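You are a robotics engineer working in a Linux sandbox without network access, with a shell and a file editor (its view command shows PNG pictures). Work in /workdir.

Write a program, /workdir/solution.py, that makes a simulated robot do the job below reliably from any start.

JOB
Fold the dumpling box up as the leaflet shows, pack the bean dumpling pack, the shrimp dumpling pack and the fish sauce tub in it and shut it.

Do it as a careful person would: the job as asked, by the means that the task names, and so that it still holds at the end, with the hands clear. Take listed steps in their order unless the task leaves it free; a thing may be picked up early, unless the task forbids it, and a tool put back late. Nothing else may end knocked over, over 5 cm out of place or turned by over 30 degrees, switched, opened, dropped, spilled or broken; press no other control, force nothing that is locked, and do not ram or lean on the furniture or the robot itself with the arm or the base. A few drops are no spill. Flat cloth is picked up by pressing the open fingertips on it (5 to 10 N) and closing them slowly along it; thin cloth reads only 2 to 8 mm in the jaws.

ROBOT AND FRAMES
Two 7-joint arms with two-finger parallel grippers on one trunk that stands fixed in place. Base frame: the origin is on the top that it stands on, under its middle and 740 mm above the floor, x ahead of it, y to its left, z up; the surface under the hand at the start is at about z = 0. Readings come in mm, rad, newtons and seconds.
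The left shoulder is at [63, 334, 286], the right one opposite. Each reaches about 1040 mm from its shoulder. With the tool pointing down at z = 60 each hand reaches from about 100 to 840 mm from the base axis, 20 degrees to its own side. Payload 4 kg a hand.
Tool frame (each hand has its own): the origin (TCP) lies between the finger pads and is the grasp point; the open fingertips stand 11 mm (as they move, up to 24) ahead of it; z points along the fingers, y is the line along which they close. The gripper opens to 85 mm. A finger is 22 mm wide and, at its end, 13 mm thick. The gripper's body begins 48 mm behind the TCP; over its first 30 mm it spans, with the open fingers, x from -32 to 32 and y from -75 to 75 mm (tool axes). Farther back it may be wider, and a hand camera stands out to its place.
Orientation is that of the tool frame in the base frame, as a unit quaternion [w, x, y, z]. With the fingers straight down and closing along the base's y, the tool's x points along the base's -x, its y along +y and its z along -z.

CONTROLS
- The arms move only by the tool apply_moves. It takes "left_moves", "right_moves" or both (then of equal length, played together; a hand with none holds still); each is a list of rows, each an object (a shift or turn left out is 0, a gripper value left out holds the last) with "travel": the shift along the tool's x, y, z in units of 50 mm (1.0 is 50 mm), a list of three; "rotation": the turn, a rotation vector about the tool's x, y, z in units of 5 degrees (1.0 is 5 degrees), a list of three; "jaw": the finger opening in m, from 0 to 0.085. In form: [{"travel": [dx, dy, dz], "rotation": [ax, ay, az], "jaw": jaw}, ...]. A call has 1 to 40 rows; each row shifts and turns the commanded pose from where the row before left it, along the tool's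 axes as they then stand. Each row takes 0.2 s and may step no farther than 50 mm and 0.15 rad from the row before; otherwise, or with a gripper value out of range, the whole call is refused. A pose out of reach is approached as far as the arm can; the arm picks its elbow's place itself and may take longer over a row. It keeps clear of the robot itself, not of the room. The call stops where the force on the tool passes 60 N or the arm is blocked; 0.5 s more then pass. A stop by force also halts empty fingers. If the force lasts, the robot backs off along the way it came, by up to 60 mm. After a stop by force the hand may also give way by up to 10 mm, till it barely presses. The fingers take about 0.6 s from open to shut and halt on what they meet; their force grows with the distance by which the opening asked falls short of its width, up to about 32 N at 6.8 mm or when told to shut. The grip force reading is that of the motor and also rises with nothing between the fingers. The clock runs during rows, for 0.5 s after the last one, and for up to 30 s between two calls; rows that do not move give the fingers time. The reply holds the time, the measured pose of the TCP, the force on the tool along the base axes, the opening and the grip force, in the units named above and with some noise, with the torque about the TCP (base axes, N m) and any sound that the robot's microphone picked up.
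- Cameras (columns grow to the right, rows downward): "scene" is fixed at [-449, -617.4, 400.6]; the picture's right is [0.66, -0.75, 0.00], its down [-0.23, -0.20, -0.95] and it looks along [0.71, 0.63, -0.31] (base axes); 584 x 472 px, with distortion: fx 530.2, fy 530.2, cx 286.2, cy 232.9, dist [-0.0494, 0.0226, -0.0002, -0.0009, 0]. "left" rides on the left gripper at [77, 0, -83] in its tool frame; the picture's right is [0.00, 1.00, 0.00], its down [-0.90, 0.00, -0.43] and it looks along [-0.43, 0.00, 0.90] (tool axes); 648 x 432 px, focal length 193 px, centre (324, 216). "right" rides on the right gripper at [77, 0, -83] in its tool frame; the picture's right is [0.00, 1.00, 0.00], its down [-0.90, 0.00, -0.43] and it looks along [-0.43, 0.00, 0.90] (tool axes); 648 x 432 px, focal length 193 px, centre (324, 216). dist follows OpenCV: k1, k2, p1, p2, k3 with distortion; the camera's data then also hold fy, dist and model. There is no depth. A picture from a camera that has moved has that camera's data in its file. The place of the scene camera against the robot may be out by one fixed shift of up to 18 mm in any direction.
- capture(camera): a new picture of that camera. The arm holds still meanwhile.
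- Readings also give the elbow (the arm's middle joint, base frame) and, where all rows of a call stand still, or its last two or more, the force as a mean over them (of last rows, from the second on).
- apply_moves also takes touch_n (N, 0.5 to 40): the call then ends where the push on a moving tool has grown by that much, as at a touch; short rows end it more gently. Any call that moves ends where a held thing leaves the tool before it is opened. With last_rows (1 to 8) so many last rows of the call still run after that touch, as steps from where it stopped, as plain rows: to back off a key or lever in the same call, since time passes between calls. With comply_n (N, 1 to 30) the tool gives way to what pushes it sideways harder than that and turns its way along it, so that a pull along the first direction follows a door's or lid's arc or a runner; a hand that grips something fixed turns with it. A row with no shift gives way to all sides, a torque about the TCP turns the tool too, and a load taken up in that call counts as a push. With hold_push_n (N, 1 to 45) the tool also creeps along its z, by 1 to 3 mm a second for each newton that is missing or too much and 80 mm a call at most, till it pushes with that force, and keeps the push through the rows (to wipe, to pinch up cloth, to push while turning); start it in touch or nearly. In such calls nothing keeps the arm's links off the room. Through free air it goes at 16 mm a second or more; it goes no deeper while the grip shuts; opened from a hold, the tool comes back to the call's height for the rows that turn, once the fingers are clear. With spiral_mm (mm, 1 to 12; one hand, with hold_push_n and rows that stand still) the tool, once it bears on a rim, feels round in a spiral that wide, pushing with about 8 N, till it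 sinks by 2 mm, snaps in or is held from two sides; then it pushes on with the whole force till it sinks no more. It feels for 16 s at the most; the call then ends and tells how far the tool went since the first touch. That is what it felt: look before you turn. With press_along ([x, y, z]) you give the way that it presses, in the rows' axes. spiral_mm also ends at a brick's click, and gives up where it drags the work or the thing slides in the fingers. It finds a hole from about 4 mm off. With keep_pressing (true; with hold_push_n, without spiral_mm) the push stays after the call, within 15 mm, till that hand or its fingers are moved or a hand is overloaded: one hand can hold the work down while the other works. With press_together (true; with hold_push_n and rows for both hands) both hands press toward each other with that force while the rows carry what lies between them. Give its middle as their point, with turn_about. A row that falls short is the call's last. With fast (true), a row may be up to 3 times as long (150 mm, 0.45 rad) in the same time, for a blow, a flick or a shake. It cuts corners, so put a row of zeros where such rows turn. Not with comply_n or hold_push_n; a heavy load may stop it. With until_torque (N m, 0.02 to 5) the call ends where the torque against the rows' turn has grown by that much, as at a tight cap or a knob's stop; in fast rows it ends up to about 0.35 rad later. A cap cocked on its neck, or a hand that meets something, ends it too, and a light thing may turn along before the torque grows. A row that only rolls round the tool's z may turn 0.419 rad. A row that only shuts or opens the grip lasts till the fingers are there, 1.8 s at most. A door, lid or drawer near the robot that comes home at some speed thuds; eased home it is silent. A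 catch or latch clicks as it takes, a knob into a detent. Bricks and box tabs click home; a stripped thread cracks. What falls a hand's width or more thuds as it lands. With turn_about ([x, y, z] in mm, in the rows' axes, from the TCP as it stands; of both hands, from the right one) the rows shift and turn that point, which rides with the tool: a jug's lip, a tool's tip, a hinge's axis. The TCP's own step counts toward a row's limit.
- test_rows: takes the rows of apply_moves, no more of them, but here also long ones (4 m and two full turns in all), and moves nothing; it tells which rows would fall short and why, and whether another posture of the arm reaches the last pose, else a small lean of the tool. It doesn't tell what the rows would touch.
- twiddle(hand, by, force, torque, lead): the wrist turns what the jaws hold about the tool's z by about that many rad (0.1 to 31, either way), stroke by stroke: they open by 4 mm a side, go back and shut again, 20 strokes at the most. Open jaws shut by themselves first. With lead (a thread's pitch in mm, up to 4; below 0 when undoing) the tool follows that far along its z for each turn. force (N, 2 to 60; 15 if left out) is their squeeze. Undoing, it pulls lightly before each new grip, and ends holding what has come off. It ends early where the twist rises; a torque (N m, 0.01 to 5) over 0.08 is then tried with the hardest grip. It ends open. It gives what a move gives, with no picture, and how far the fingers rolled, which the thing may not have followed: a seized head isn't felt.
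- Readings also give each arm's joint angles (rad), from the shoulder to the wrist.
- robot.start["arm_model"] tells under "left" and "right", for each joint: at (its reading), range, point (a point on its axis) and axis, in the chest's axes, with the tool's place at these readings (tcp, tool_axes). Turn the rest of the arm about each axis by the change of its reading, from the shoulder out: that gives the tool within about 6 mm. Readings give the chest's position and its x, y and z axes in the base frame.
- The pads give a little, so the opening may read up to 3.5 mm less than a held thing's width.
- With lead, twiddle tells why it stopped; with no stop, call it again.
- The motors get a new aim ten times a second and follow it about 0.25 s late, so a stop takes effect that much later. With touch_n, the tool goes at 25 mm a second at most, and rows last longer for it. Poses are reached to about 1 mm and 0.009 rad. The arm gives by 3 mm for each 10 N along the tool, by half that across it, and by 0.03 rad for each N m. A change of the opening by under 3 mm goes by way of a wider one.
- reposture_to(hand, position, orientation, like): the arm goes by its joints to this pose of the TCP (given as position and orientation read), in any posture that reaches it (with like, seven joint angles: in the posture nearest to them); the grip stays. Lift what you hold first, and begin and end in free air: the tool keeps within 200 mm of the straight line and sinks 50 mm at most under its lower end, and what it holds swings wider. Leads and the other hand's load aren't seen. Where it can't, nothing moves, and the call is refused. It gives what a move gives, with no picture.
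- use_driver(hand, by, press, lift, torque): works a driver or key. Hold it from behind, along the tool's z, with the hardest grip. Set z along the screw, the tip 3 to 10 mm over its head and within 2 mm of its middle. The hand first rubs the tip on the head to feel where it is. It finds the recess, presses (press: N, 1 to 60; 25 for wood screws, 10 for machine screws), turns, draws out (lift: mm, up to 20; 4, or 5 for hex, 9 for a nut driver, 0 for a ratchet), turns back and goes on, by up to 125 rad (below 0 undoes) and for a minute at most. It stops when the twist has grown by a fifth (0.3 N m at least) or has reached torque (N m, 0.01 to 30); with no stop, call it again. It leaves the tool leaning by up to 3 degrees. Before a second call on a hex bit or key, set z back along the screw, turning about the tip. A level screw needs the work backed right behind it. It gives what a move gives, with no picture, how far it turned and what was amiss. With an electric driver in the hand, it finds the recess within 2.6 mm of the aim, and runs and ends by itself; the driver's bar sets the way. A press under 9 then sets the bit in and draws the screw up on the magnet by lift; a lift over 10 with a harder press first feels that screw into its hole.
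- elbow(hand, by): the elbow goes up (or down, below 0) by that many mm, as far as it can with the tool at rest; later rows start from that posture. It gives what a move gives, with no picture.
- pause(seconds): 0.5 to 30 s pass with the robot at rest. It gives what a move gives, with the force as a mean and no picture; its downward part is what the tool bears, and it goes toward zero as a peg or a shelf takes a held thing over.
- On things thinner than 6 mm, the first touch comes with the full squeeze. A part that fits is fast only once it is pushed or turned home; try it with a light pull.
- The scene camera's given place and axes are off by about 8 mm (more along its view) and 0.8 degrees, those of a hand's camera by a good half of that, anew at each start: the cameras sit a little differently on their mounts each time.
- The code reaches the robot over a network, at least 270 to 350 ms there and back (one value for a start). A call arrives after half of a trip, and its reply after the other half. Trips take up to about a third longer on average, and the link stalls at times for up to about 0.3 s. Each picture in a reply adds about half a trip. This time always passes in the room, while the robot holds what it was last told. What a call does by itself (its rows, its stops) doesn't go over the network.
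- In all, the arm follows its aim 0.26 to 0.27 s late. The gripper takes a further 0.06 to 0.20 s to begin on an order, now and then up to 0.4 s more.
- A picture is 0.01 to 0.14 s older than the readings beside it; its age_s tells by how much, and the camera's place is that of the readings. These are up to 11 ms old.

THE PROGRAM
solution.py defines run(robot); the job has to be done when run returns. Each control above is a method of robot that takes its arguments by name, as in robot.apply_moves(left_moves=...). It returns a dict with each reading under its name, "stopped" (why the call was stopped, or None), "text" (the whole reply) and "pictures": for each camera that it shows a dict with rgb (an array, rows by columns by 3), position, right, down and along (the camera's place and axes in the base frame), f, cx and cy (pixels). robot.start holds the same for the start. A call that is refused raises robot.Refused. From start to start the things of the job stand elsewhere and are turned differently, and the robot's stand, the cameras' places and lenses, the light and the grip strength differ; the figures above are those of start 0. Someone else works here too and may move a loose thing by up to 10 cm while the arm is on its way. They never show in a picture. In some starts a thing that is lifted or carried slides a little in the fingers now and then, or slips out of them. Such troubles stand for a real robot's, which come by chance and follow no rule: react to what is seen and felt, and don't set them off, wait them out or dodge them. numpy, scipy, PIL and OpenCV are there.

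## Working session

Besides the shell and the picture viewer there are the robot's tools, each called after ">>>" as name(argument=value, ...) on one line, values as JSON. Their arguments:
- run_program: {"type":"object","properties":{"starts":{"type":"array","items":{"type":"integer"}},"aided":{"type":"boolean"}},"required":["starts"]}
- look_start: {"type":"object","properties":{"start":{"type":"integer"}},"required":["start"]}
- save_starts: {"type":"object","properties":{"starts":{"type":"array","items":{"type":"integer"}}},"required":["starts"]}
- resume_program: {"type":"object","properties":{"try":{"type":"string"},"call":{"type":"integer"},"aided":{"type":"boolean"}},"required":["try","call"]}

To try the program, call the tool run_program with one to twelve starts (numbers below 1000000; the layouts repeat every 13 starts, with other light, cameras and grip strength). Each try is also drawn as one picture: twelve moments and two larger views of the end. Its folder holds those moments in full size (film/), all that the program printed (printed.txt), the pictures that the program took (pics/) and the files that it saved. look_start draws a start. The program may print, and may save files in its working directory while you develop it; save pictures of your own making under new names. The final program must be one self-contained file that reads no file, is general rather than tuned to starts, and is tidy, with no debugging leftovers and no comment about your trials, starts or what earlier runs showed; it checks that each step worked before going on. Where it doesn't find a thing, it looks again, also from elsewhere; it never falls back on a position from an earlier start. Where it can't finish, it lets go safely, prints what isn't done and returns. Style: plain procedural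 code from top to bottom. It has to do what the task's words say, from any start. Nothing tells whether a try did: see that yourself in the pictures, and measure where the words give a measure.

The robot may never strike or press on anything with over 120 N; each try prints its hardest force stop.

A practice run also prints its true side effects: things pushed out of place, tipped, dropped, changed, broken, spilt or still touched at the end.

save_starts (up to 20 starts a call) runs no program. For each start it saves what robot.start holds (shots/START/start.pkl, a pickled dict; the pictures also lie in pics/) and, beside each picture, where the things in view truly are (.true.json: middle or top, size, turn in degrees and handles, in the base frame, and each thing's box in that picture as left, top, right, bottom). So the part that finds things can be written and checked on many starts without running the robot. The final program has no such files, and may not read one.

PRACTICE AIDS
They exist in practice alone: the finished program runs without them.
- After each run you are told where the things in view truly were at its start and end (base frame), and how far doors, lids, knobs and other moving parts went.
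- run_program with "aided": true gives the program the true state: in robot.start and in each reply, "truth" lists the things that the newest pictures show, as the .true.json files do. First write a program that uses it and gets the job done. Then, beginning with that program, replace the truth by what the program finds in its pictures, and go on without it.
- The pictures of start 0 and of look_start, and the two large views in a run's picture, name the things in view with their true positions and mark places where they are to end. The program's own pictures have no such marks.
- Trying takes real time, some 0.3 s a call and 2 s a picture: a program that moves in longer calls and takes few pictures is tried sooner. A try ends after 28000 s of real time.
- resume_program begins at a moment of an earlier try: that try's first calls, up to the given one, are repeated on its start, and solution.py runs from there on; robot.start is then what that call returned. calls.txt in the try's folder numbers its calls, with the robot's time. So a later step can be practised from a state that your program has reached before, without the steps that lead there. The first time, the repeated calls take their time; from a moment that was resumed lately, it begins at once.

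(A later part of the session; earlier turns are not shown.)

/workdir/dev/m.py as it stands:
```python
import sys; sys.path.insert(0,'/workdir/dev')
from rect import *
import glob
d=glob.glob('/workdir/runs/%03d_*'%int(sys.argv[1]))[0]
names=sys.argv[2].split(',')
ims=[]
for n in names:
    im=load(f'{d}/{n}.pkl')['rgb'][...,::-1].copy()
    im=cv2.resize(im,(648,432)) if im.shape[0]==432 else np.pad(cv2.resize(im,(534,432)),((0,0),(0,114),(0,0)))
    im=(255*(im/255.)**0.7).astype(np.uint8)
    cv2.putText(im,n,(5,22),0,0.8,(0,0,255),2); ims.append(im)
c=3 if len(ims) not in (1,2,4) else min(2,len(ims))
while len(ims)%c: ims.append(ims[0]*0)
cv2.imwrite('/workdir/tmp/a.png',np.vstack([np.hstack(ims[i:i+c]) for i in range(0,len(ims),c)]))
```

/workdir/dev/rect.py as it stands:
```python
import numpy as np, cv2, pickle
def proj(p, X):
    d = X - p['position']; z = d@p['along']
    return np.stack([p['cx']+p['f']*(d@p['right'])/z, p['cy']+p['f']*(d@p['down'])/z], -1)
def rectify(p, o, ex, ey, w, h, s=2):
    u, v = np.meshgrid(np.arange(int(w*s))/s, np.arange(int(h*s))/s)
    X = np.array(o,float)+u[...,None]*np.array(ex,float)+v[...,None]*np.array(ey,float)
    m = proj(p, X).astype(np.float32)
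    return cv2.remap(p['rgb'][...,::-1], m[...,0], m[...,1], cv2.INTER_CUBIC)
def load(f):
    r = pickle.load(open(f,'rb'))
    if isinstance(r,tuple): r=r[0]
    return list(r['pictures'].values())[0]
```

View /workdir/tmp/a.png

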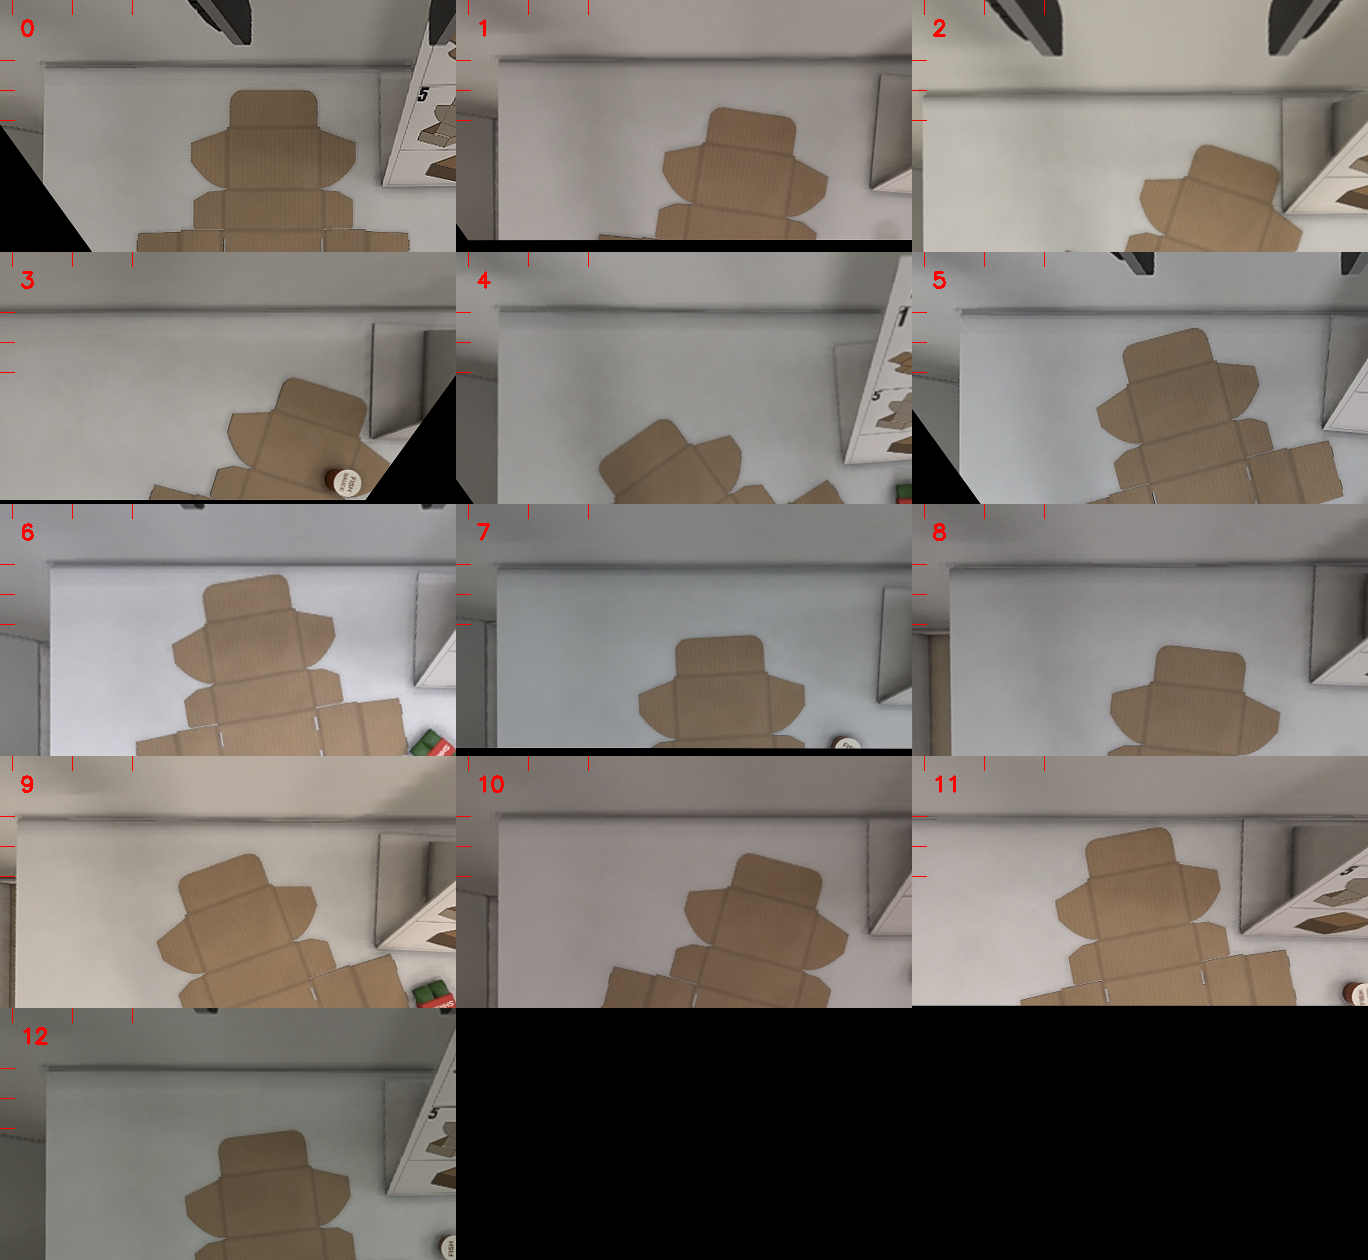

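```bash
cd /workdir && n=$(wc -l < dev/lib0.py); for r in 011 012 013; do echo "=== $r"; sed -n '/^def run/,$p' runs/${r}_start0/solution.py; done; sed -n 1,14p runs/013_start0/printed.txt | cut -c1-220
```

```text
=== 011
def run(robot):
    init(robot)
    go('left',[350,250,150],RZ(90)@DOWN,jaw=0,quiet=True)
    path('right',[([190,-100,200],DOWN),([180,-50,100],DOWN),([170,120,50],DOWN),([28,160,35],DOWN)],jaw=30,quiet=True)
    go('left',[280,180,100],RY(20)@RZ(179)@DOWN,jaw=0,quiet=True)
    go('left',[210,160,40],jaw=0,quiet=True)
    go('left',[210,160,15],step=3,touch_n=3,quiet=True)
    by('left',[0,0,0],settle=6,hold_push_n=20,keep_pressing=True,press_along=list(CMD['left'][1].T@A(0,0,-1)),quiet=True)
    go('right',[28,160,15],step=2,touch_n=2,quiet=True)
    by('right',[0,0,-0.8],quiet=True); z=CMD['right'][0][2]
    hx=114.3
    go('right',[hx-68-11+4,160,z],step=1,settle=2,quiet=True)
    def P(th,press=0,dz=0): return A(hx-68*np.cos(np.radians(th))-11+press,160,z+68*np.sin(np.radians(th))+dz)
    path('right',[(P(t,4),None) for t in (5,10,15,20,25,30)],step=2,settle=2); snap('left')
    path('right',[(P(30,-20),None),(P(0,-8,1),None)],step=10,quiet=True); snap('left')
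    path('right',[(P(8,3,-8),None)]+[(P(t,3,-10),None) for t in range(10,55,5)],step=3,settle=2); snap('left')
    for th in (70,90):
        go('right',[hx-68*np.cos(np.radians(th))-12,160,z+45],step=4,settle=4); snap('left')
        print(S['r'].get('right_mean force'))
        go('right',[hx-68-12,160,z+25],step=10,settle=4,quiet=True); snap('left','b%d'%th)
    for th in (110,130,145):
        h=50*np.sin(np.radians(th))
        go('right',[hx-40,160,z+25],step=10,quiet=True)
        go('right',[hx-h/np.tan(np.radians(th))-12,160,z+h],step=4,settle=4); snap('left','c%d'%th)
        print(S['r'].get('right_mean force'))
        go('right',[hx-68-12,160,z+25],step=10,settle=4,quiet=True); snap('left','b%d'%th)
    robot.pause(seconds=10); snap('left')
=== 012
def run(robot):
    init(robot)
    go('left',[350,250,150],RZ(90)@DOWN,jaw=0,quiet=True)
    path('right',[([190,-100,200],DOWN),([180,-50,100],DOWN),([168,160,40],DOWN)],jaw=85,quiet=True)
    go('right',[168,160,5],step=3,touch_n=2,quiet=True)
    by('right',[0,0,-3],settle=2)
    by('right',[0,-30,0],step=5,settle=2); snap('right')
    by('right',[0,0,30],jaw=30,quiet=True)
    Y=130
    go('right',[28,Y,35],quiet=True)
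    go('left',[280,180,100],RY(25)@RZ(179)@DOWN,jaw=0,quiet=True)
    go('left',[240,Y,40],jaw=0,quiet=True)
    go('left',[240,Y,15],step=3,touch_n=3,quiet=True)
    by('left',[0,0,0],settle=6,hold_push_n=20,keep_pressing=True,press_along=list(CMD['left'][1].T@A(0,0,-1)),quiet=True)
    go('right',[28,Y,15],step=2,touch_n=2,quiet=True)
    by('right',[0,0,-0.8],quiet=True); z=CMD['right'][0][2]
    hx=114.3
    go('right',[hx-68-11+4,Y,z],step=1,settle=2,quiet=True)
    def P(th,press=0,dz=0,r=68): return A(hx-r*np.cos(np.radians(th))-11+press,Y,z+r*np.sin(np.radians(th))+dz)
    path('right',[(P(t,4),None) for t in (5,10,15,20,25,30)],step=2,settle=2); snap('left')
    path('right',[(P(30,-20),None),(P(0,-8,1),None)],step=10,quiet=True); snap('left')
    path('right',[(P(8,3,-8),None)]+[(P(t,3,-10),None) for t in range(10,65,5)],step=3,settle=2); snap('left')
    path('right',[(P(t,0,0,52),None) for t in range(80,125,10)],step=4,settle=2); snap('left','a')
    for th in (140,160,170,180,180):
        path('right',[(P(t,0,1,52),None) for t in range(120,th+1,10)],step=4,settle=3); snap('left','c%d'%th)
        if th==180: by('right',[0,0,-3],settle=15); snap('left')
        path('right',[(P(t,0,1,52),None) for t in range(th,50,-10)],step=10,settle=2,quiet=True); snap('left','b%d'%th)
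        path('right',[(P(t,0,1,52),None) for t in range(60,125,10)],step=10,quiet=True)
=== 013
def run(robot):
    init(robot)
    go('left',[350,250,150],RZ(90)@DOWN,jaw=0,quiet=True)
    path('right',[([190,-100,200],DOWN),([180,-50,100],DOWN),([168,100,60],DOWN)],jaw=85,quiet=True)
    for R,jaw,dy in ((DOWN,85,-10),(RX(25)@DOWN,85,10),(RY(-20)@DOWN,0,10),(RX(25)@DOWN,0,-10)):
        go('right',[168,140,60],R,jaw=jaw,quiet=True,settle=3)
        go('right',[168,140,5],step=3,touch_n=2,quiet=True)
        by('right',[0,0,-6],settle=2,quiet=True)
        by('right',[0,dy*2,0],step=2,settle=2); r=snap('right')
        by('right',[0,0,30],quiet=True)
    c=[t for t in r['truth'] if t['name']=='dumpling box'][0]['centre']
    X=c[0]+82; hy=c[1]-83.3
    go('right',[X,hy-48-18,40],RZ(90)@DOWN,jaw=0,quiet=True)
    go('left',[300,220,100],RY(25)@RZ(179)@DOWN,jaw=0,quiet=True)
    go('left',[X+15,c[1]+60,40],RX(-10)@RY(25)@RZ(179)@DOWN,quiet=True)
    by('left',[0,0,-30],step=3,touch_n=3,quiet=True)
    by('left',[0,0,0],settle=6,hold_push_n=20,keep_pressing=True,press_along=list(CMD['left'][1].T@A(0,0,-1)),quiet=True)
    by('right',[0,0,-25],step=2,touch_n=2,quiet=True)
    by('right',[0,0,-0.8],quiet=True); z=CMD['right'][0][2]
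    def P(th,press=0,dz=0,r=48): return A(X,hy-r*np.cos(np.radians(th))-11+press,z+r*np.sin(np.radians(th))+dz)
    go('right',P(0,4),step=1,settle=2)
    path('right',[(P(t,4),None) for t in (5,10,15,20,25,30)],step=2,settle=2); snap('left')
    path('right',[(P(30,-20),None),(P(0,-8,1),None)],step=10,quiet=True); snap('left')
    path('right',[(P(8,3,-5),None)]+[(P(t,3,-6),None) for t in range(10,65,5)],step=3,settle=2); snap('left')
    path('right',[(P(t,0,0,36),None) for t in range(80,125,10)],step=4,settle=2); snap('left','a')
    for th in (150,160,170,180):
        path('right',[(P(t,0,1,36),None) for t in range(120,th+1,10)],step=4,settle=3); snap('left','c%d'%th)
        if th==180: by('right',[0,0,-6],settle=5); snap('left')
        path('right',[(P(t,0,1,36),None) for t in range(th,50,-10)],step=10,settle=2,quiet=True); snap('left','b%d'%th)
        if th<180: path('right',[(P(t,0,1,36),None) for t in range(60,125,10)],step=10,quiet=True)
    path('right',[(P(60,0,40),None),(P(120,22,40),None),(P(120,22,-5),None)],step=20,quiet=True)
    for th in (60,30):
        go('right',P(th,22,1,36),step=4); snap('left'); go('right',P(120,22,-5),step=10,quiet=True); snap('left')
 r [168.6 124.   11.7] e [0.5 3.3 4.9] [ 0.8 -0.2  0. ] F [0.9, 2.6, 7.3] g 86.8 t 18.5  
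    None {} [([168.0, 152.0, 1.0], -90.0, 0)]
 r [167.4 160.   29.5] e [ 0.  -0.4  1.7] [0.1 0.  0. ] F [-0.4, -1.7, 4.9] g 86.5 t 30.9  
    None {} [([168.0, 169.0, 1.0], -90.0, 0)]
 r [168.1 159.   27.9] e [ 0.1 -0.5  5.8] [ 0.2 -0.  -0.1] F [0.1, -2.7, 8.5] g 0.0 t 45.0  
    None {} [([169.0, 181.0, 1.0], -90.0, 0)]
 r [167.9 125.1  25.7] e [0.  4.9 4.8] [ 1.3 -0.2 -0.2] F [-0.1, 3.6, 11.1] g 0.0 t 57.5  
    None {} [([169.0, 173.0, 1.0], -90.0, 0)]
 r [251.6  27.2  24.2] e [ 0.6 -7.5  0.9] [-0.6  0.  -0.2] F [-1.2, -14.1, 10.5] g 0.0 t 79.5  
 r [251.7  33.9  46.1] e [ 0.7 -7.2 -1.2] [-0.6  0.  -0.3] F [-0.7, -11.8, 4.8] g 0.0 t 84.3  
    None {'right back ear': 26.9} [([169.0, 172.0, 1.0], -90.0, 0)]
    None {'right back ear': 8.5} [([169.0, 172.0, 1.0], -90.0, 0)]
 r [251.9  57.8  57.5] e [ 0.9  0.1 -1.4] [ 0.4 -0.1 -0.1] F [0.3, -0.5, 0.2] g 0.0 t 93.8  
    None {'right back ear': 67.6} [([169.0, 172.0, 1.0], -90.0, 0)]
```

```bash
cd /workdir && cat > dev/lib1.py <<'EOF'
import numpy as np, cv2, pickle
from scipy.spatial.transform import Rotation as Rot
np.set_printoptions(precision=1, suppress=True, linewidth=170)
HANDS = ('left', 'right')
DOWN = np.diag([-1.0, 1.0, -1.0])
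S = {}; AIM = {}; JAW = {}; BOX = np.zeros(3)
sin = lambda d: np.sin(np.radians(d))
cos = lambda d: np.cos(np.radians(d))
A = lambda *a: np.array(a, float)
def turn2(d): return np.array([[cos(d), -sin(d)], [sin(d), cos(d)]])
def axes(p):
    return Rot.from_rotvec(np.radians([-p[5], p[4], 0])).as_matrix() @ Rot.from_rotvec(np.radians([0, 0, p[3]])).as_matrix() @ DOWN
def measured(h):
    q = S['r'][h + '_orientation']; R = Rot.from_quat([*q[1:], q[0]]).as_matrix()
    up = -R[:, 2]; s = np.hypot(up[0], up[1])
    lean = up[:2] / max(s, 1e-9) * np.degrees(np.arctan2(s, up[2]))
    M = Rot.from_rotvec(np.radians([lean[1], -lean[0], 0])).as_matrix() @ R @ DOWN
    spin = np.degrees(np.arctan2(M[1, 0], M[0, 0])); near = AIM[h][3] if h in AIM else 130
    return np.r_[S['r'][h + '_position'], near + (spin - near + 180) % 360 - 180, lean]
def force(h): return np.array(S['r'].get(h + '_mean force') or S['r'][h + '_wrist_force'], float)
def init(robot):
    S['robot'] = robot; S['r'] = robot.start
    if 'left_position' not in robot.start: S['r'] = robot.pause(seconds=0.5)
    for h in HANDS: AIM[h] = measured(h); JAW[h] = S['r'][h + '_finger_gap']
def row(a, b):
    R = axes(a)
    return {'travel': (R.T @ (b[:3] - a[:3]) / 50).tolist(), 'rotation': (np.degrees(Rot.from_matrix(R.T @ axes(b)).as_rotvec()) / 5).tolist()}
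def move(ways, jaw={}, step=40, settle=1, **kw):
    ways = {h: np.vstack([AIM[h], w]) for h, w in ways.items()}
    rows = {h: [] for h in ways}; ends = {h: [] for h in ways}
    for i in range(len(next(iter(ways.values()))) - 1):
        n = int(np.ceil(max(max(np.linalg.norm(w[i+1, :3] - w[i, :3]) / step, np.linalg.norm(w[i+1, 3:] - w[i, 3:]) / 8, 1) for w in ways.values())))
        for h, w in ways.items():
            ps = np.linspace(w[i], w[i+1], n + 1)
            rows[h] += [row(a, b) for a, b in zip(ps, ps[1:])]; ends[h] += list(ps[1:])
    for h in ways:
        rows[h] += [{} for _ in range(settle)]; ends[h] += [ends[h][-1]] * settle
        if jaw.get(h) is not None: rows[h][0]['jaw'] = jaw[h] / 1000; JAW[h] = jaw[h]
    for i in range(0, len(rows[h]), 40):
        r = S['r'] = S['robot'].apply_moves(**{h + '_moves': rows[h][i:i+40] for h in ways}, **kw)
        for h in ways: AIM[h] = ends[h][i:i+40][-1].copy()
        if 'out of reach' in r['text'] or 'leant' in r['text']:
            print('SHORT', {h: w[-1] for h, w in ways.items()}, note()); snap('scene', 'short'); raise SystemExit
        if r['stopped'] or 'hold_push_n' in kw:
            for h in ways: AIM[h][:3] = measured(h)[:3]
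            if r['stopped'] and 'touch_n' not in kw: print('STOP', {h: w[-1] for h, w in ways.items()}, r['stopped'], note()); snap('scene', 'stop'); raise SystemExit
            break
    return r
def go(h, way, jaw=None, **kw): return move({h: way}, {h: jaw}, **kw)
def shift(h, x=0, y=0, z=0, **kw): return go(h, AIM[h] + [x, y, z, 0, 0, 0], **kw)
def grip(h, jaw): return go(h, AIM[h], jaw=jaw, settle=4)
def sync(h): AIM[h] = measured(h)
def at(u, v, z, spin=0, lu=0, lv=0, tip=0, box=None):
    box = BOX if box is None else box
    T = turn2(box[2]); p = np.r_[box[:2] + T @ [u, v], z, spin + box[2], T @ [lu, lv]]
    p[:3] -= tip * axes(p)[:, 2]
    return p
def local(p): return np.r_[turn2(-BOX[2]) @ (p[:2] - BOX[:2]), p[2]]
def press(h, p, n=20):
    go(h, p + [0, 0, 14, 0, 0, 0], jaw=0, settle=2)
    go(h, p - [0, 0, 12, 0, 0, 0], step=3, touch_n=3)
    go(h, AIM[h], settle=6, hold_push_n=n, keep_pressing=True, press_along=(axes(AIM[h]).T @ [0, 0, -1]).tolist())
def unpress(h, up=30):
    shift(h, z=up, settle=2); sync(h)
# ---- dev only
def note(): return [l[:160] for l in S['r']['text'].split('\n') if not l.startswith(('left_', 'right_', 'chest', 'clock', 'left joints', 'right joints', 'hardest', 'stops so'))] or ''
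def things(): return {t['name'].replace('dumpling box ', ''): t for t in S['r'].get('truth', [])}
def show(tag, *hs):
    T = things()
    ab = lambda n: ''.join(w[0] for w in n.split())
    b = T.get('dumpling box')
    print('%s t%.0f' % (tag, S['r']['clock']), ' '.join('%s=%.0f' % (ab(n), t['now']) for n, t in sorted(T.items()) if abs(t.get('now', 0)) > 1), b and (b['centre'], b['yaw'] + 90, b['tilt']),
          *['| %s %s e%s F%s g%.1f q%s' % (h[0], local(measured(h)), measured(h)[:3] - AIM[h][:3], force(h), S['r'][h + '_finger_gap'], np.round(np.array(S['r'][h + '_joint angles'])[[2, 3]], 1)) for h in hs], note())
def snap(cam, name=None):
    r = S['robot'].capture(camera=cam)
    if name: pickle.dump((r, S['r']), open(name + '.pkl', 'wb'))
    if 'truth' in r: S['r'] = dict(S['r'], truth=r['truth'])
    return r
def true_box():
    T = things(); b = T['dumpling box']; yaw = b['yaw'] + 90
    BOX[:] = b['centre'][0], b['centre'][1], (yaw + 180) % 360 - 180
EOF
cat > dev/st1.py <<'EOF'

def lift_flat(h, hinge, out, length, spin, last, lean=0):
    hinge, out = A(*hinge), A(*out); side = A(-out[1], out[0]) * lean
    go(h, at(*(hinge + out * (length + 19)), 12, spin, *side, tip=24), settle=2)
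    shift(h, z=-22, step=2, touch_n=2)
    shift(h, z=-0.8); z = AIM[h][2] - at(0, 0, 0, spin, *side, tip=24)[2]; extra = 0
    def P(th, push=0, dz=0, r=length): return at(*(hinge + out * (r * cos(th) + 11 - push + extra)), z + r * sin(th) + dz, spin, *side, tip=24)
    for _ in range(4):
        go(h, P(0, 4), step=1.5, settle=3)
        f = force(h)[:2] @ turn2(BOX[2]) @ out; show(' edge %.1f %.1f' % (f, extra), h)
        if abs(f - 10) < 2.5: break
        extra += np.clip((f - 10) / 1.8, -3, 3)
    go(h, [P(t, 4) for t in range(5, 31, 5)], step=2); show(' s1', h)
    go(h, [P(30, -15), P(0, -8, 1)], step=10); show(' rest')
    go(h, [P(8, 3, -0.11 * length)] + [P(t, 3, -0.135 * length) for t in range(10, 65, 5)], step=3); show(' s2', h)
    go(h, [P(t, 0, 1, 0.75 * length) for t in np.linspace(80, last, 9)], step=4, settle=2); show(' over', h)
    return P
def phase1():
    true_box()
    go('left', A(340, 260, 170, 180, 10, 0), jaw=0)
    go('right', [A(190, -100, 200, 0, 0, 0), at(0, -60, 100), at(-140, 0, 60)], jaw=30)
    go('left', at(100, 20, 80, 180, 25))
    press('left', at(44, 10, 3, 180, 25, tip=24))
    P = lift_flat('right', (-53.5, 0), (-1, 0), 68, 0, 146)
    go('right', [P(t, 0, 6, 55) for t in (130, 110, 90)] + [P(90, -15, 40)], step=15); show('front', 'right')
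    unpress('left'); true_box()
    go('left', at(130, 60, 60, 180, 25, 10))
    go('right', [at(-30, -120, 130, 30), at(82, -150, 60, 90)], jaw=0)
    press('left', at(92, 40, 3, 180, 25, 10, tip=24))
    P = lift_flat('right', (80, -83.3), (0, -1), 48, 90, 180)
    shift('right', z=-4, settle=3); show('flat', 'right')
    go('right', [P(t, 0, 4, 36) for t in (160, 135, 110, 90)] + [P(90, -15, 40)], step=15); show('rear', 'right')
    unpress('left'); true_box(); snap('left', 'a')
    go('left', [at(150, 100, 90, 180, 25, 10), at(90, 150, 70, 90, 28)])
    go('right', at(85, -30, 100, 90, 0, -8))
    press('right', at(85, -20, 3, 90, 0, -8, tip=24))
    P = lift_flat('left', (76, 83.3), (0, 1), 48, 90, 180, -28)
    shift('left', z=-4, settle=3); show('flat', 'left')
    go('left', [P(t, 0, 4, 36) for t in (160, 135, 110, 90)] + [P(90, -15, 40)], step=15); show('lear', 'left')
    unpress('right', 90); true_box(); snap('right', 'b'); snap('scene', 'c')
EOF
cat dev/lib1.py dev/st1.py > solution.py; cat >> solution.py <<'EOF'
def run(robot):
    init(robot)
    go('left', A(400, 300, 120, 0, -5, 0), jaw=0)
    for z in (120, 40):
        go('left', A(400, 300, z, 0, -25, 0)); r = go('left', A(520, 300, z, 0, -25, 0), step=4, touch_n=2)
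        p = measured('left'); print('wall', p[:3] + 24 * axes(p)[:, 2] - 11 * axes(p)[:, 0], force('left'), r['stopped'])
        shift('left', x=-30)
    go('left', A(380, 280, 170, 0, 0, 0)); snap('left'); snap('scene')
    phase1()
EOF
```

```text
(no output)
```

>>> run_program(starts=[0], aided=true)

```text
start 0: the program ran to its end; ended at 14 s after 6 calls; force stops 0; side effects: none; picture: runs/014_start0/film.png
truly, at the start (base frame, mm): dumpling box middle [168.0, 161.0, 1.0], turned -90.0 degrees; bean dumpling pack middle [183.0, -280.0, 9.0], turned 75.0 degrees; dumpling box inside top [172.0, 161.0, 2.0], turned -90.0 degrees; shrimp dumpling pack middle [122.0, -185.0, 9.0], turned 179.0 degrees; fish sauce tub middle [15.0, -201.0, 9.0], turned -102.0 degrees; dumpling box right lid wing middle [342.0, 58.0, 1.0], turned to 0.0 degrees (shut 90.0, open 0.0); leaflet middle [394.0, -228.0, 133.0], turned -89.0 degrees; dumpling box right back ear middle [254.0, 54.0, 1.0], turned to 0.0 degrees (shut 90.0, open 0.0); dumpling box lid middle [341.0, 161.0, 1.0], turned to -0.0 degrees (shut 90.0, open 0.0); dumpling box tuck flap middle [425.0, 162.0, 1.0], turned to -0.0 degrees (shut 90.0, open 0.0); dumpling box back wall middle [255.0, 161.0, 1.0], turned to -0.0 degrees (shut 90.0, open 0.0); dumpling box right outer wall middle [168.0, 41.0, 1.0], turned to -0.0 degrees (shut 90.0, open 0.0); dumpling box right wall top middle [168.0, 4.0, 1.0], turned to 0.0 degrees (shut 90.0, open 0.0); dumpling box right inner wall middle [168.0, -31.0, 1.0], turned to 0.0 degrees (shut 90.0, open 0.0); dumpling box left lid wing middle [342.0, 264.0, 1.0], turned to 0.0 degrees (shut 90.0, open 0.0); dumpling box left back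 ear middle [253.0, 268.0, 1.0], turned to 0.0 degrees (shut 90.0, open 0.0)
truly, at the end (base frame, mm): dumpling box middle [168.0, 161.0, 1.0], turned -90.0 degrees; bean dumpling pack middle [183.0, -280.0, 9.0], turned 75.0 degrees; dumpling box inside top [172.0, 161.0, 2.0], turned -90.0 degrees; shrimp dumpling pack middle [122.0, -185.0, 9.0], turned 179.0 degrees; fish sauce tub middle [15.0, -201.0, 9.0], turned -102.0 degrees; dumpling box left lid wing middle [342.0, 264.0, 1.0], turned to 0.0 degrees (shut 90.0, open 0.0); dumpling box tuck flap middle [425.0, 162.0, 1.0], turned to -0.0 degrees (shut 90.0, open 0.0); dumpling box lid middle [341.0, 161.0, 1.0], turned to -0.0 degrees (shut 90.0, open 0.0); dumpling box left back ear middle [253.0, 268.0, 1.0], turned to 0.0 degrees (shut 90.0, open 0.0); dumpling box back wall middle [255.0, 161.0, 1.0], turned to -0.0 degrees (shut 90.0, open 0.0); dumpling box left wall top middle [167.0, 317.0, 1.0], turned to 0.0 degrees (shut 90.0, open 0.0); dumpling box left outer wall middle [167.0, 281.0, 1.0], turned to -0.0 degrees (shut 90.0, open 0.0); dumpling box right lid wing middle [342.0, 58.0, 1.0], turned to 0.0 degrees (shut 90.0, open 0.0); leaflet middle [394.0, -228.0, 133.0], turned -89.0 degrees; dumpling box left inner wall middle [167.0, 353.0, 1.0], turned to 0.0 degrees (shut 90.0, open 0.0); dumpling box right back ear middle [254.0, 54.0, 1.0], turned to 0.0 degrees (shut 90.0, open 0.0)
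truly, parts that move: dumpling box right lid wing turns from 90 (shut) to 0 (open) degrees: 0 at the start, 0 to 0 on the way, 0 at the end; dumpling box right back ear turns from 90 (shut) to 0 (open) degrees: 0 at the start, 0 to 0 on the way, 0 at the end; dumpling box lid turns from 90 (shut) to 0 (open) degrees: -0 at the start, -0 to -0 on the way, -0 at the end; dumpling box tuck flap turns from 90 (shut) to 0 (open) degrees: -0 at the start, -0 to -0 on the way, -0 at the end; dumpling box back wall turns from 90 (shut) to 0 (open) degrees: -0 at the start, -0 to -0 on the way, -0 at the end; dumpling box right outer wall turns from 90 (shut) to 0 (open) degrees: -0 at the start, -0 to -0 on the way, -0 at the end; dumpling box right wall top turns from 90 (shut) to 0 (open) degrees: 0 at the start, 0 to 0 on the way, 0 at the end; dumpling box right inner wall turns from 90 (shut) to 0 (open) degrees: 0 at the start, 0 to 0 on the way, 0 at the end
wall [499.9 299.6 103.1] [-0.4  0.3 -0.7] stopped in row 22 (left hand): the force on the tool changed by as much as was asked; the commanded pose now lies on the row's line, as far along as the tool got
SHORT {'left': array([400., 300.,  40.,   0., -25.,   0.])} ['left hand out of reach, approached as far as the arm can: row 2 (row 2: joint 4, 7 at its end (1 is at the shoulder); short by 7.0 mm and 0.017 rad)']
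```

```bash
cd /workdir && cat dev/lib1.py dev/st1.py > solution.py; cat >> solution.py <<'EOF'
def run(robot):
    init(robot)
    go('left', A(380, 280, 170, 0, 0, 0)); snap('left')
    phase1()
EOF
```

```text
(no output)
```

>>> run_program(starts=[0], aided=true)

```text
start 0: the program ran to its end; ended at 148 s after 55 calls; force stops 0; side effects: none; picture: runs/015_start0/film.png
truly, at the start (base frame, mm): dumpling box middle [168.0, 161.0, 1.0], turned -90.0 degrees; bean dumpling pack middle [183.0, -280.0, 9.0], turned 75.0 degrees; dumpling box inside top [172.0, 161.0, 2.0], turned -90.0 degrees; shrimp dumpling pack middle [122.0, -185.0, 9.0], turned 179.0 degrees; fish sauce tub middle [15.0, -201.0, 9.0], turned -102.0 degrees; dumpling box right lid wing middle [342.0, 58.0, 1.0], turned to 0.0 degrees (shut 90.0, open 0.0); leaflet middle [394.0, -228.0, 133.0], turned -89.0 degrees; dumpling box right back ear middle [254.0, 54.0, 1.0], turned to 0.0 degrees (shut 90.0, open 0.0); dumpling box lid middle [341.0, 161.0, 1.0], turned to -0.0 degrees (shut 90.0, open 0.0); dumpling box tuck flap middle [425.0, 162.0, 1.0], turned to -0.0 degrees (shut 90.0, open 0.0); dumpling box back wall middle [255.0, 161.0, 1.0], turned to -0.0 degrees (shut 90.0, open 0.0); dumpling box right outer wall middle [168.0, 41.0, 1.0], turned to -0.0 degrees (shut 90.0, open 0.0); dumpling box right wall top middle [168.0, 4.0, 1.0], turned to 0.0 degrees (shut 90.0, open 0.0); dumpling box right inner wall middle [168.0, -31.0, 1.0], turned to 0.0 degrees (shut 90.0, open 0.0); dumpling box left lid wing middle [342.0, 264.0, 1.0], turned to 0.0 degrees (shut 90.0, open 0.0); dumpling box left back ear middle [253.0, 268.0, 1.0], turned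 to 0.0 degrees (shut 90.0, open 0.0)
truly, at the end (base frame, mm): dumpling box middle [173.0, 161.0, 1.0], turned -88.0 degrees; bean dumpling pack middle [183.0, -280.0, 9.0], turned 75.0 degrees; dumpling box inside top [177.0, 161.0, 2.0], turned -88.0 degrees; shrimp dumpling pack middle [122.0, -185.0, 9.0], turned 179.0 degrees; fish sauce tub middle [15.0, -201.0, 9.0], turned -102.0 degrees; dumpling box left back ear middle [257.0, 244.0, 25.0], turned to 97.2 degrees (shut 90.0, open 0.0); dumpling box right back ear middle [262.0, 83.0, 25.0], turned to 97.5 degrees (shut 90.0, open 0.0); dumpling box back wall middle [261.0, 163.0, 1.0], turned to -0.0 degrees (shut 90.0, open 0.0); dumpling box lid middle [347.0, 166.0, 1.0], turned to 0.0 degrees (shut 90.0, open 0.0); dumpling box left outer wall middle [170.0, 280.0, 1.0], turned to 0.1 degrees (shut 90.0, open 0.0); dumpling box left lid wing middle [345.0, 269.0, 1.0], turned to 0.2 degrees (shut 90.0, open 0.0); dumpling box left wall top middle [169.0, 317.0, 1.0], turned to -0.1 degrees (shut 90.0, open 0.0); dumpling box right lid wing middle [351.0, 63.0, 1.0], turned to 0.3 degrees (shut 90.0, open 0.0); dumpling box front wall middle [111.0, 159.0, 33.0], turned to 74.2 degrees (shut 90.0, open 0.0); dumpling box left inner wall middle [167.0, 353.0, 1.0], turned to -0.1 degrees (shut 90.0, open 0.0); dumpling box right outer wall middle [177.0, 41.0, 1.0], turned to 0.0 degrees (shut 90.0, open 0.0)
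truly, parts that move: dumpling box right lid wing turns from 90 (shut) to 0 (open) degrees: 0 at the start, 0 to 0.3 on the way, 0.3 at the end; dumpling box right back ear turns from 90 (shut) to 0 (open) degrees: 0 at the start, 0 to 172 on the way, 97.5 at the end; dumpling box lid turns from 90 (shut) to 0 (open) degrees: -0 at the start, -0 to 0.1 on the way, 0 at the end; dumpling box tuck flap turns from 90 (shut) to 0 (open) degrees: -0 at the start, -0 to -0 on the way, -0 at the end; dumpling box back wall turns from 90 (shut) to 0 (open) degrees: -0 at the start, -0 to 4 on the way, -0 at the end; dumpling box right outer wall turns from 90 (shut) to 0 (open) degrees: -0 at the start, -0 to 0.1 on the way, 0 at the end; dumpling box right wall top turns from 90 (shut) to 0 (open) degrees: 0 at the start, 0 to 0 on the way, -0 at the end; dumpling box right inner wall turns from 90 (shut) to 0 (open) degrees: 0 at the start, 0 to 0 on the way, -0 at the end
    0.9   23.7] e[-5.7  0.9  1. ] F[-8.6  0.7  2.8] g30.4 q[0.3 1.7] 
 s1 t38 fw=30 ([169.0, 160.0, 1.0], 1.0, 0) | r [-122.    -0.2   56.8] e[-4.5 -0.2  0.1] F[-8.3 -0.3  1. ] g30.4 q[0.3 1.7] 
 rest t40 fw=10 ([169.0, 160.0, 1.0], 1.0, 0) 
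 s2 t46 bw=4 fw=44 lfe=-18 ([173.0, 160.0, 5.0], 1.0, 4) | r [-105.3   -0.1   69.4] e[-11.7  -0.1  -3. ] F[-15.5   0.8  -3.6] g30.4 q[0.3 1.7] 
 over t52 fw=143 lfe=-11 rfe=-10 ([175.0, 157.0, 1.0], 2.0, 0) | r [-20.6   1.2  53.6] e[-0.3  1.2  1.4] F[-2.6 -0.7  3.5] g30.4 q[0.3 1.7] 
front t55 fw=74 lfe=-6 ([175.0, 157.0, 1.0], 2.0, 0) | r [-78.3   1.3 131.8] e[-0.7  1.3  1.1] F[ 0.5 -0.9 -0.1] g30.4 q[0.4 1.6] 
 edge 11.0 0.0 t75  ([174.0, 157.0, 1.0], 2.0, 0) | r [  79.2 -143.8   24.1] e[-0.6 -5.5  0.9] F[ -0.6 -11.    4.7] g0.3 q[-0.8  2. ] 
 s1 t80 rbe=28 ([174.0, 158.0, 1.0], 2.0, 0) | r [  79.1 -137.7   47.2] e[-0.7 -5.9  0. ] F[ -1.3 -10.8   6. ] g0.3 q[-0.8  1.9] 
 rest t82 rbe=9 ([174.0, 158.0, 1.0], 2.0, 0) 
 s2 t88 rbe=68 ([174.0, 158.0, 1.0], 2.0, 0) | r [  79.  -114.2   58.4] e[-1.1  1.   0.1] F[ 0.3 -1.1 -0.1] g0.3 q[-0.9  1.9] 
 over t93 rbe=172 ([174.0, 158.0, 1.0], 2.0, 0) | r [ 79.1 -58.   30.4] e[-0.9  0.3  6.2] F[-1.6 -4.3 13.1] g0.3 q[-0.8  1.7] 
flat t95 rbe=172 ([174.0, 158.0, 1.0], 2.0, 0) | r [ 79.  -58.   30.3] e[-1.   0.3 10.1] F[-1.6 -8.4 21.8] g0.3 q[-0.8  1.7] 
rear t98 rbe=98 ([174.0, 158.0, 1.0], 2.0, 0) | r [  77.6 -108.6  112.8] e[-2.5  0.6  1.6] F[-0.6  0.7  0.3] g0.3 q[-1.   1.8] 
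 edge 13.0 0.0 t120 fw=74 rbe=98 ([175.0, 158.0, 1.0], 2.0, 0) | l [ 87.2 143.4  25.2] e[-0.3  5.1  1.2] F[-0.1 13.   0.1] g0.4 q[-0.   2.2] 
 edge 8.3 1.6 t122 fw=74 rbe=98 ([175.0, 158.0, 1.0], 2.0, 0) | l [ 87.2 143.6  25.1] e[-0.2  3.7  1.1] F[-1.2  8.3  0.1] g0.4 q[-0.   2.2] 
 s1 t127 fw=74 lbe=29 rbe=98 ([175.0, 158.0, 1.0], 2.0, 0) | l [ 87.2 136.6  48.5] e[-0.2  3.1  0.5] F[1.2 7.2 3.3] g0.4 q[-0.   2.2] 
 rest t129 fw=74 lbe=9 rbe=98 ([175.0, 158.0, 1.0], 2.0, 0) 
 s2 t135 fw=74 lbe=64 rbe=98 ([175.0, 158.0, 1.0], 2.0, 0) | l [ 87.7 117.3  60. ] e[0.5 0.4 0.9] F[-1.   0.6  0.5] g0.4 q[-0.1  2.2] 
 over t140 fw=74 lbe=172 rbe=98 ([174.0, 158.0, 1.0], 2.0, 0) | l [92.4 61.1 30. ] e[5.1 1.3 5. ] F[ 6.9  6.3 12.4] g0.4 q[-0.1  2.1] 
flat t142 fw=74 lbe=172 rbe=98 ([174.0, 158.0, 1.0], 2.0, 0) | l [92.4 60.8 28.3] e[5.1 1.  7.3] F[ 6.5  8.3 21.3] g0.4 q[-0.1  2.1] 
lear t145 fw=74 lbe=97 rbe=98 ([173.0, 162.0, 1.0], 2.0, 0) | l [ 86.  110.1 111.1] e[-1.2 -0.9 -0.9] F[ 0.2  0.  -0.1] g0.4 q[-0.1  2.2]
```

```bash
cd /workdir && python3 dev/m.py 15 b,c; tail -3 runs/015_start0/calls.txt | cut -c1-200
```

```text
53 146.8 s apply_moves
54 147.2 s capture
55 147.7 s capture
```

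View /workdir/tmp/a.png

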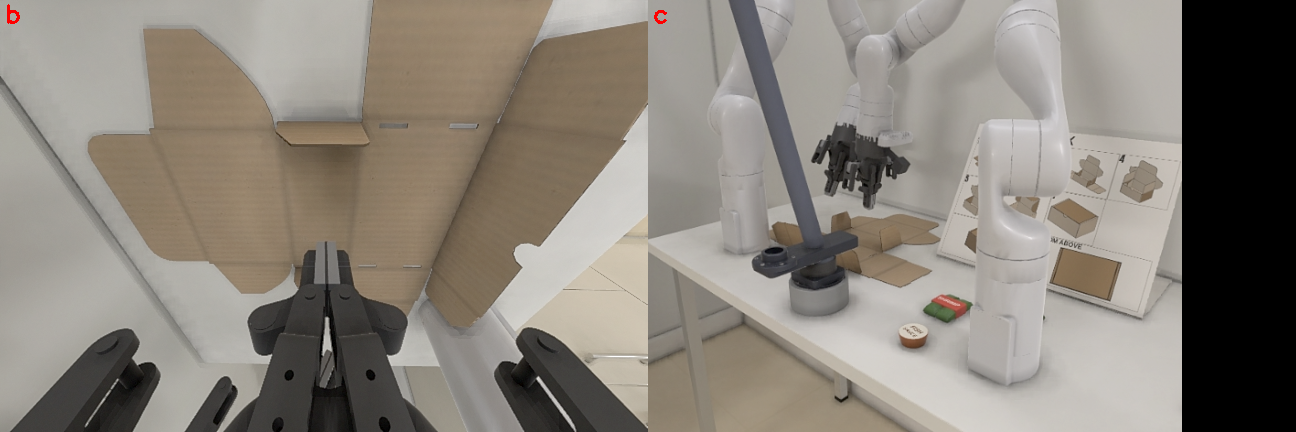

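```bash
cd /workdir && cat > dev/st2.py <<'EOF'

WALL = 500
def phase2():
    true_box()
    go('right', at(-60, -35, 125, 90), jaw=60)
    go('right', at(-60, -35, 58, 90), settle=2)
    go('right', at(-53.5, -35, 58, 90), jaw=0, settle=5); show('pinch', 'right'); true_box()
    go('left', [at(130, 110, 110, 0, 30), at(118, 80, 78, 0, 30)], jaw=30)
    go('left', at(91, 81.5, 32, 0, 30), settle=2); show('pre', 'left')
    grip('left', 0); show('ear', 'left'); print(S['r']['left_grasp_force'], S['r']['right_grasp_force'])
    b0 = BOX.copy(); L, R = [], []
    for a in np.arange(5, 56, 5):
        b = A(min(WALL - 60 - 235 * cos(a), b0[0] + 3 * a), b0[1] + (290 - b0[1]) * np.clip((a - 15) / 40, 0, 1), b0[2] * (1 - a / 55))
        q = turn2(a) @ A(37.5, 31) + [53.5, 1]
        L.append(at(q[0], 81.5, q[1], 0, 30 - 30 * a / 55, box=b)); R.append(at(-53.5, -35, 58, 90, box=b))
    for i, j in ((0, 4), (4, 8), (8, 11)):
        move({'left': L[i:j], 'right': R[i:j]}, step=10); show('carry', 'left', 'right')
    BOX[:] = b
    snap('scene', 'a'); snap('left', 'b')
    grip('left', 30); show('open')
    go('left', [at(40, 85, 130, 0), at(20, 200, 170, 0)]); show('away'); snap('left', 'c')
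    BOX[0] = WALL - 53.5 - 25
    go('right', at(-53.5, -35, 58, 90), step=8); show('near', 'right')
    go('right', at(-20, -35, 58, 90), step=4, touch_n=6); show('home', 'right'); snap('left', 'd'); snap('right', 'e'); snap('scene', 'f')
EOF
cat dev/lib1.py dev/st1.py dev/st2.py > solution.py; cat >> solution.py <<'EOF'
def run(robot):
    init(robot); snap('right')
    phase2()
EOF
```

```text
(no output)
```

>>> resume_program(try="015_start0", call=55, aided=true)

```text
start 0: the program ran to its end; ended at 155 s after 6 calls; force stops 0; side effects: order box front is still touched; picture: runs/016_start0/film.png
truly, at the start (base frame, mm): dumpling box middle [168.0, 161.0, 1.0], turned -90.0 degrees; bean dumpling pack middle [183.0, -280.0, 9.0], turned 75.0 degrees; dumpling box inside top [172.0, 161.0, 2.0], turned -90.0 degrees; shrimp dumpling pack middle [122.0, -185.0, 9.0], turned 179.0 degrees; fish sauce tub middle [15.0, -201.0, 9.0], turned -102.0 degrees; dumpling box right lid wing middle [342.0, 58.0, 1.0], turned to 0.0 degrees (shut 90.0, open 0.0); leaflet middle [394.0, -228.0, 133.0], turned -89.0 degrees; dumpling box right back ear middle [254.0, 54.0, 1.0], turned to 0.0 degrees (shut 90.0, open 0.0); dumpling box lid middle [341.0, 161.0, 1.0], turned to -0.0 degrees (shut 90.0, open 0.0); dumpling box tuck flap middle [425.0, 162.0, 1.0], turned to -0.0 degrees (shut 90.0, open 0.0); dumpling box back wall middle [255.0, 161.0, 1.0], turned to -0.0 degrees (shut 90.0, open 0.0); dumpling box right outer wall middle [168.0, 41.0, 1.0], turned to -0.0 degrees (shut 90.0, open 0.0); dumpling box right wall top middle [168.0, 4.0, 1.0], turned to 0.0 degrees (shut 90.0, open 0.0); dumpling box right inner wall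 middle [168.0, -31.0, 1.0], turned to 0.0 degrees (shut 90.0, open 0.0); dumpling box left lid wing middle [342.0, 264.0, 1.0], turned to 0.0 degrees (shut 90.0, open 0.0); dumpling box left back ear middle [253.0, 268.0, 1.0], turned to 0.0 degrees (shut 90.0, open 0.0)
truly, at the end (base frame, mm): dumpling box middle [177.0, 160.0, 1.0], turned -89.0 degrees; bean dumpling pack middle [183.0, -280.0, 9.0], turned 75.0 degrees; dumpling box inside top [181.0, 160.0, 2.0], turned -89.0 degrees; shrimp dumpling pack middle [122.0, -185.0, 9.0], turned 179.0 degrees; fish sauce tub middle [15.0, -201.0, 9.0], turned -102.0 degrees; dumpling box front wall middle [124.0, 159.0, 35.0], turned to 90.1 degrees (shut 90.0, open 0.0); dumpling box right front ear middle [126.0, 52.0, 33.0], turned to -0.6 degrees (shut 90.0, open 0.0); dumpling box left back ear middle [262.0, 242.0, 25.0], turned to 96.6 degrees (shut 90.0, open 0.0); dumpling box right outer wall middle [180.0, 40.0, 1.0], turned to 0.0 degrees (shut 90.0, open 0.0); dumpling box left lid wing middle [350.0, 266.0, 1.0], turned to 0.2 degrees (shut 90.0, open 0.0); dumpling box left front ear middle [120.0, 266.0, 33.0], turned to -5.1 degrees (shut 90.0, open 0.0); dumpling box right wall top middle [180.0, 3.0, 1.0], turned to -0.0 degrees (shut 90.0, open 0.0); dumpling box right back ear middle [265.0, 81.0, 25.0], turned to 97.0 degrees (shut 90.0, open 0.0); dumpling box back wall middle [265.0, 161.0, 1.0], turned to -0.0 degrees (shut 90.0, open 0.0); dumpling box left outer wall middle [175.0, 280.0, 1.0], turned to 0.1 degrees (shut 90.0, open 0.0); dumpling box lid middle [351.0, 163.0, 1.0], turned to 0.0 degrees (shut 90.0, open 0.0)
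truly, parts that move: dumpling box right lid wing turns from 90 (shut) to 0 (open) degrees: 0 at the start, 0 to 0.2 on the way, 0.2 at the end; dumpling box right back ear turns from 90 (shut) to 0 (open) degrees: 0 at the start, 0 to 172 on the way, 97 at the end; dumpling box lid turns from 90 (shut) to 0 (open) degrees: -0 at the start, -0.1 to 0.1 on the way, 0 at the end; dumpling box tuck flap turns from 90 (shut) to 0 (open) degrees: -0 at the start, -0 to -0 on the way, 0 at the end; dumpling box back wall turns from 90 (shut) to 0 (open) degrees: -0 at the start, -0 to 3.9 on the way, -0 at the end; dumpling box right outer wall turns from 90 (shut) to 0 (open) degrees: -0 at the start, -0 to 0.1 on the way, 0 at the end; dumpling box right wall top turns from 90 (shut) to 0 (open) degrees: 0 at the start, 0 to 0 on the way, -0 at the end; dumpling box right inner wall turns from 90 (shut) to 0 (open) degrees: 0 at the start, 0 to 0 on the way, -0 at the end
pinch t151 fw=90 lbe=97 lfe=-5 rbe=97 ([177.0, 160.0, 1.0], 1.0, 0) | r [-53.3 -36.1  58.4] e[ 0.2 -1.1  0.4] F[-0.1  0.2  2. ] g2.1 q[-0.9  1.8] 
SHORT {'left': array([293.6, 242. ,  78. ,   1. ,  30. ,   0.5])} ['the left forearm leant on something, up to 67 N', 'stopped in row 13 (left hand): the arm was blocked (forearm on something outside); the commanded pose is now the measured one']
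```

```bash
cd /workdir && python3 - <<'EOF'
s=open('dev/lib1.py').read()
s=s.replace("""    for i in range(0, len(rows[h]), 40):
""","""    for h in ways:
        w = np.array([e[:3] - 310 * axes(e)[:, 2] for e in ends[h]]); d = np.linalg.norm(w - [60, 330 if h == 'left' else -330, 286], axis=1)
        if w[:, 0].max() > WALL - 58 or d.min() < 262 or d.max() > 730:
            print('WRIST', h, ways[h][-1], 'x %.0f d %.0f..%.0f' % (w[:, 0].max(), d.min(), d.max()))
            if w[:, 0].max() > WALL - 50: raise SystemExit
    for i in range(0, len(rows[h]), 40):
""").replace("S = {}; AIM","WALL = 500\nS = {}; AIM")
open('dev/lib1.py','w').write(s)
s=open('dev/st2.py').read()
s=s.replace("WALL = 500\n","").replace("go('left', [at(130, 110, 110, 0, 30), at(118, 80, 78, 0, 30)], jaw=30)","go('left', [at(110, 100, 110, 0, 22), at(110, 80, 78, 0, 25)], jaw=30)").replace("at(91, 81.5, 32, 0, 30)","at(91, 81.5, 32, 0, 25)").replace("30 - 30 * a / 55","25 - 25 * a / 55")
open('dev/st2.py','w').write(s)
EOF
cat > dev/mk.sh <<'EOF'
#!/bin/bash
# usage: dev/mk.sh "body of run"
cd /workdir; cat dev/lib1.py dev/st?.py > solution.py
printf 'def run(robot):\n    init(robot)\n    %s\n' "$1" >> solution.py
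python3 -c "import ast;ast.parse(open('/workdir/solution.py').read())"
EOF
chmod +x dev/mk.sh; dev/mk.sh "snap('right'); phase2()"
```

```text
(no output)
```

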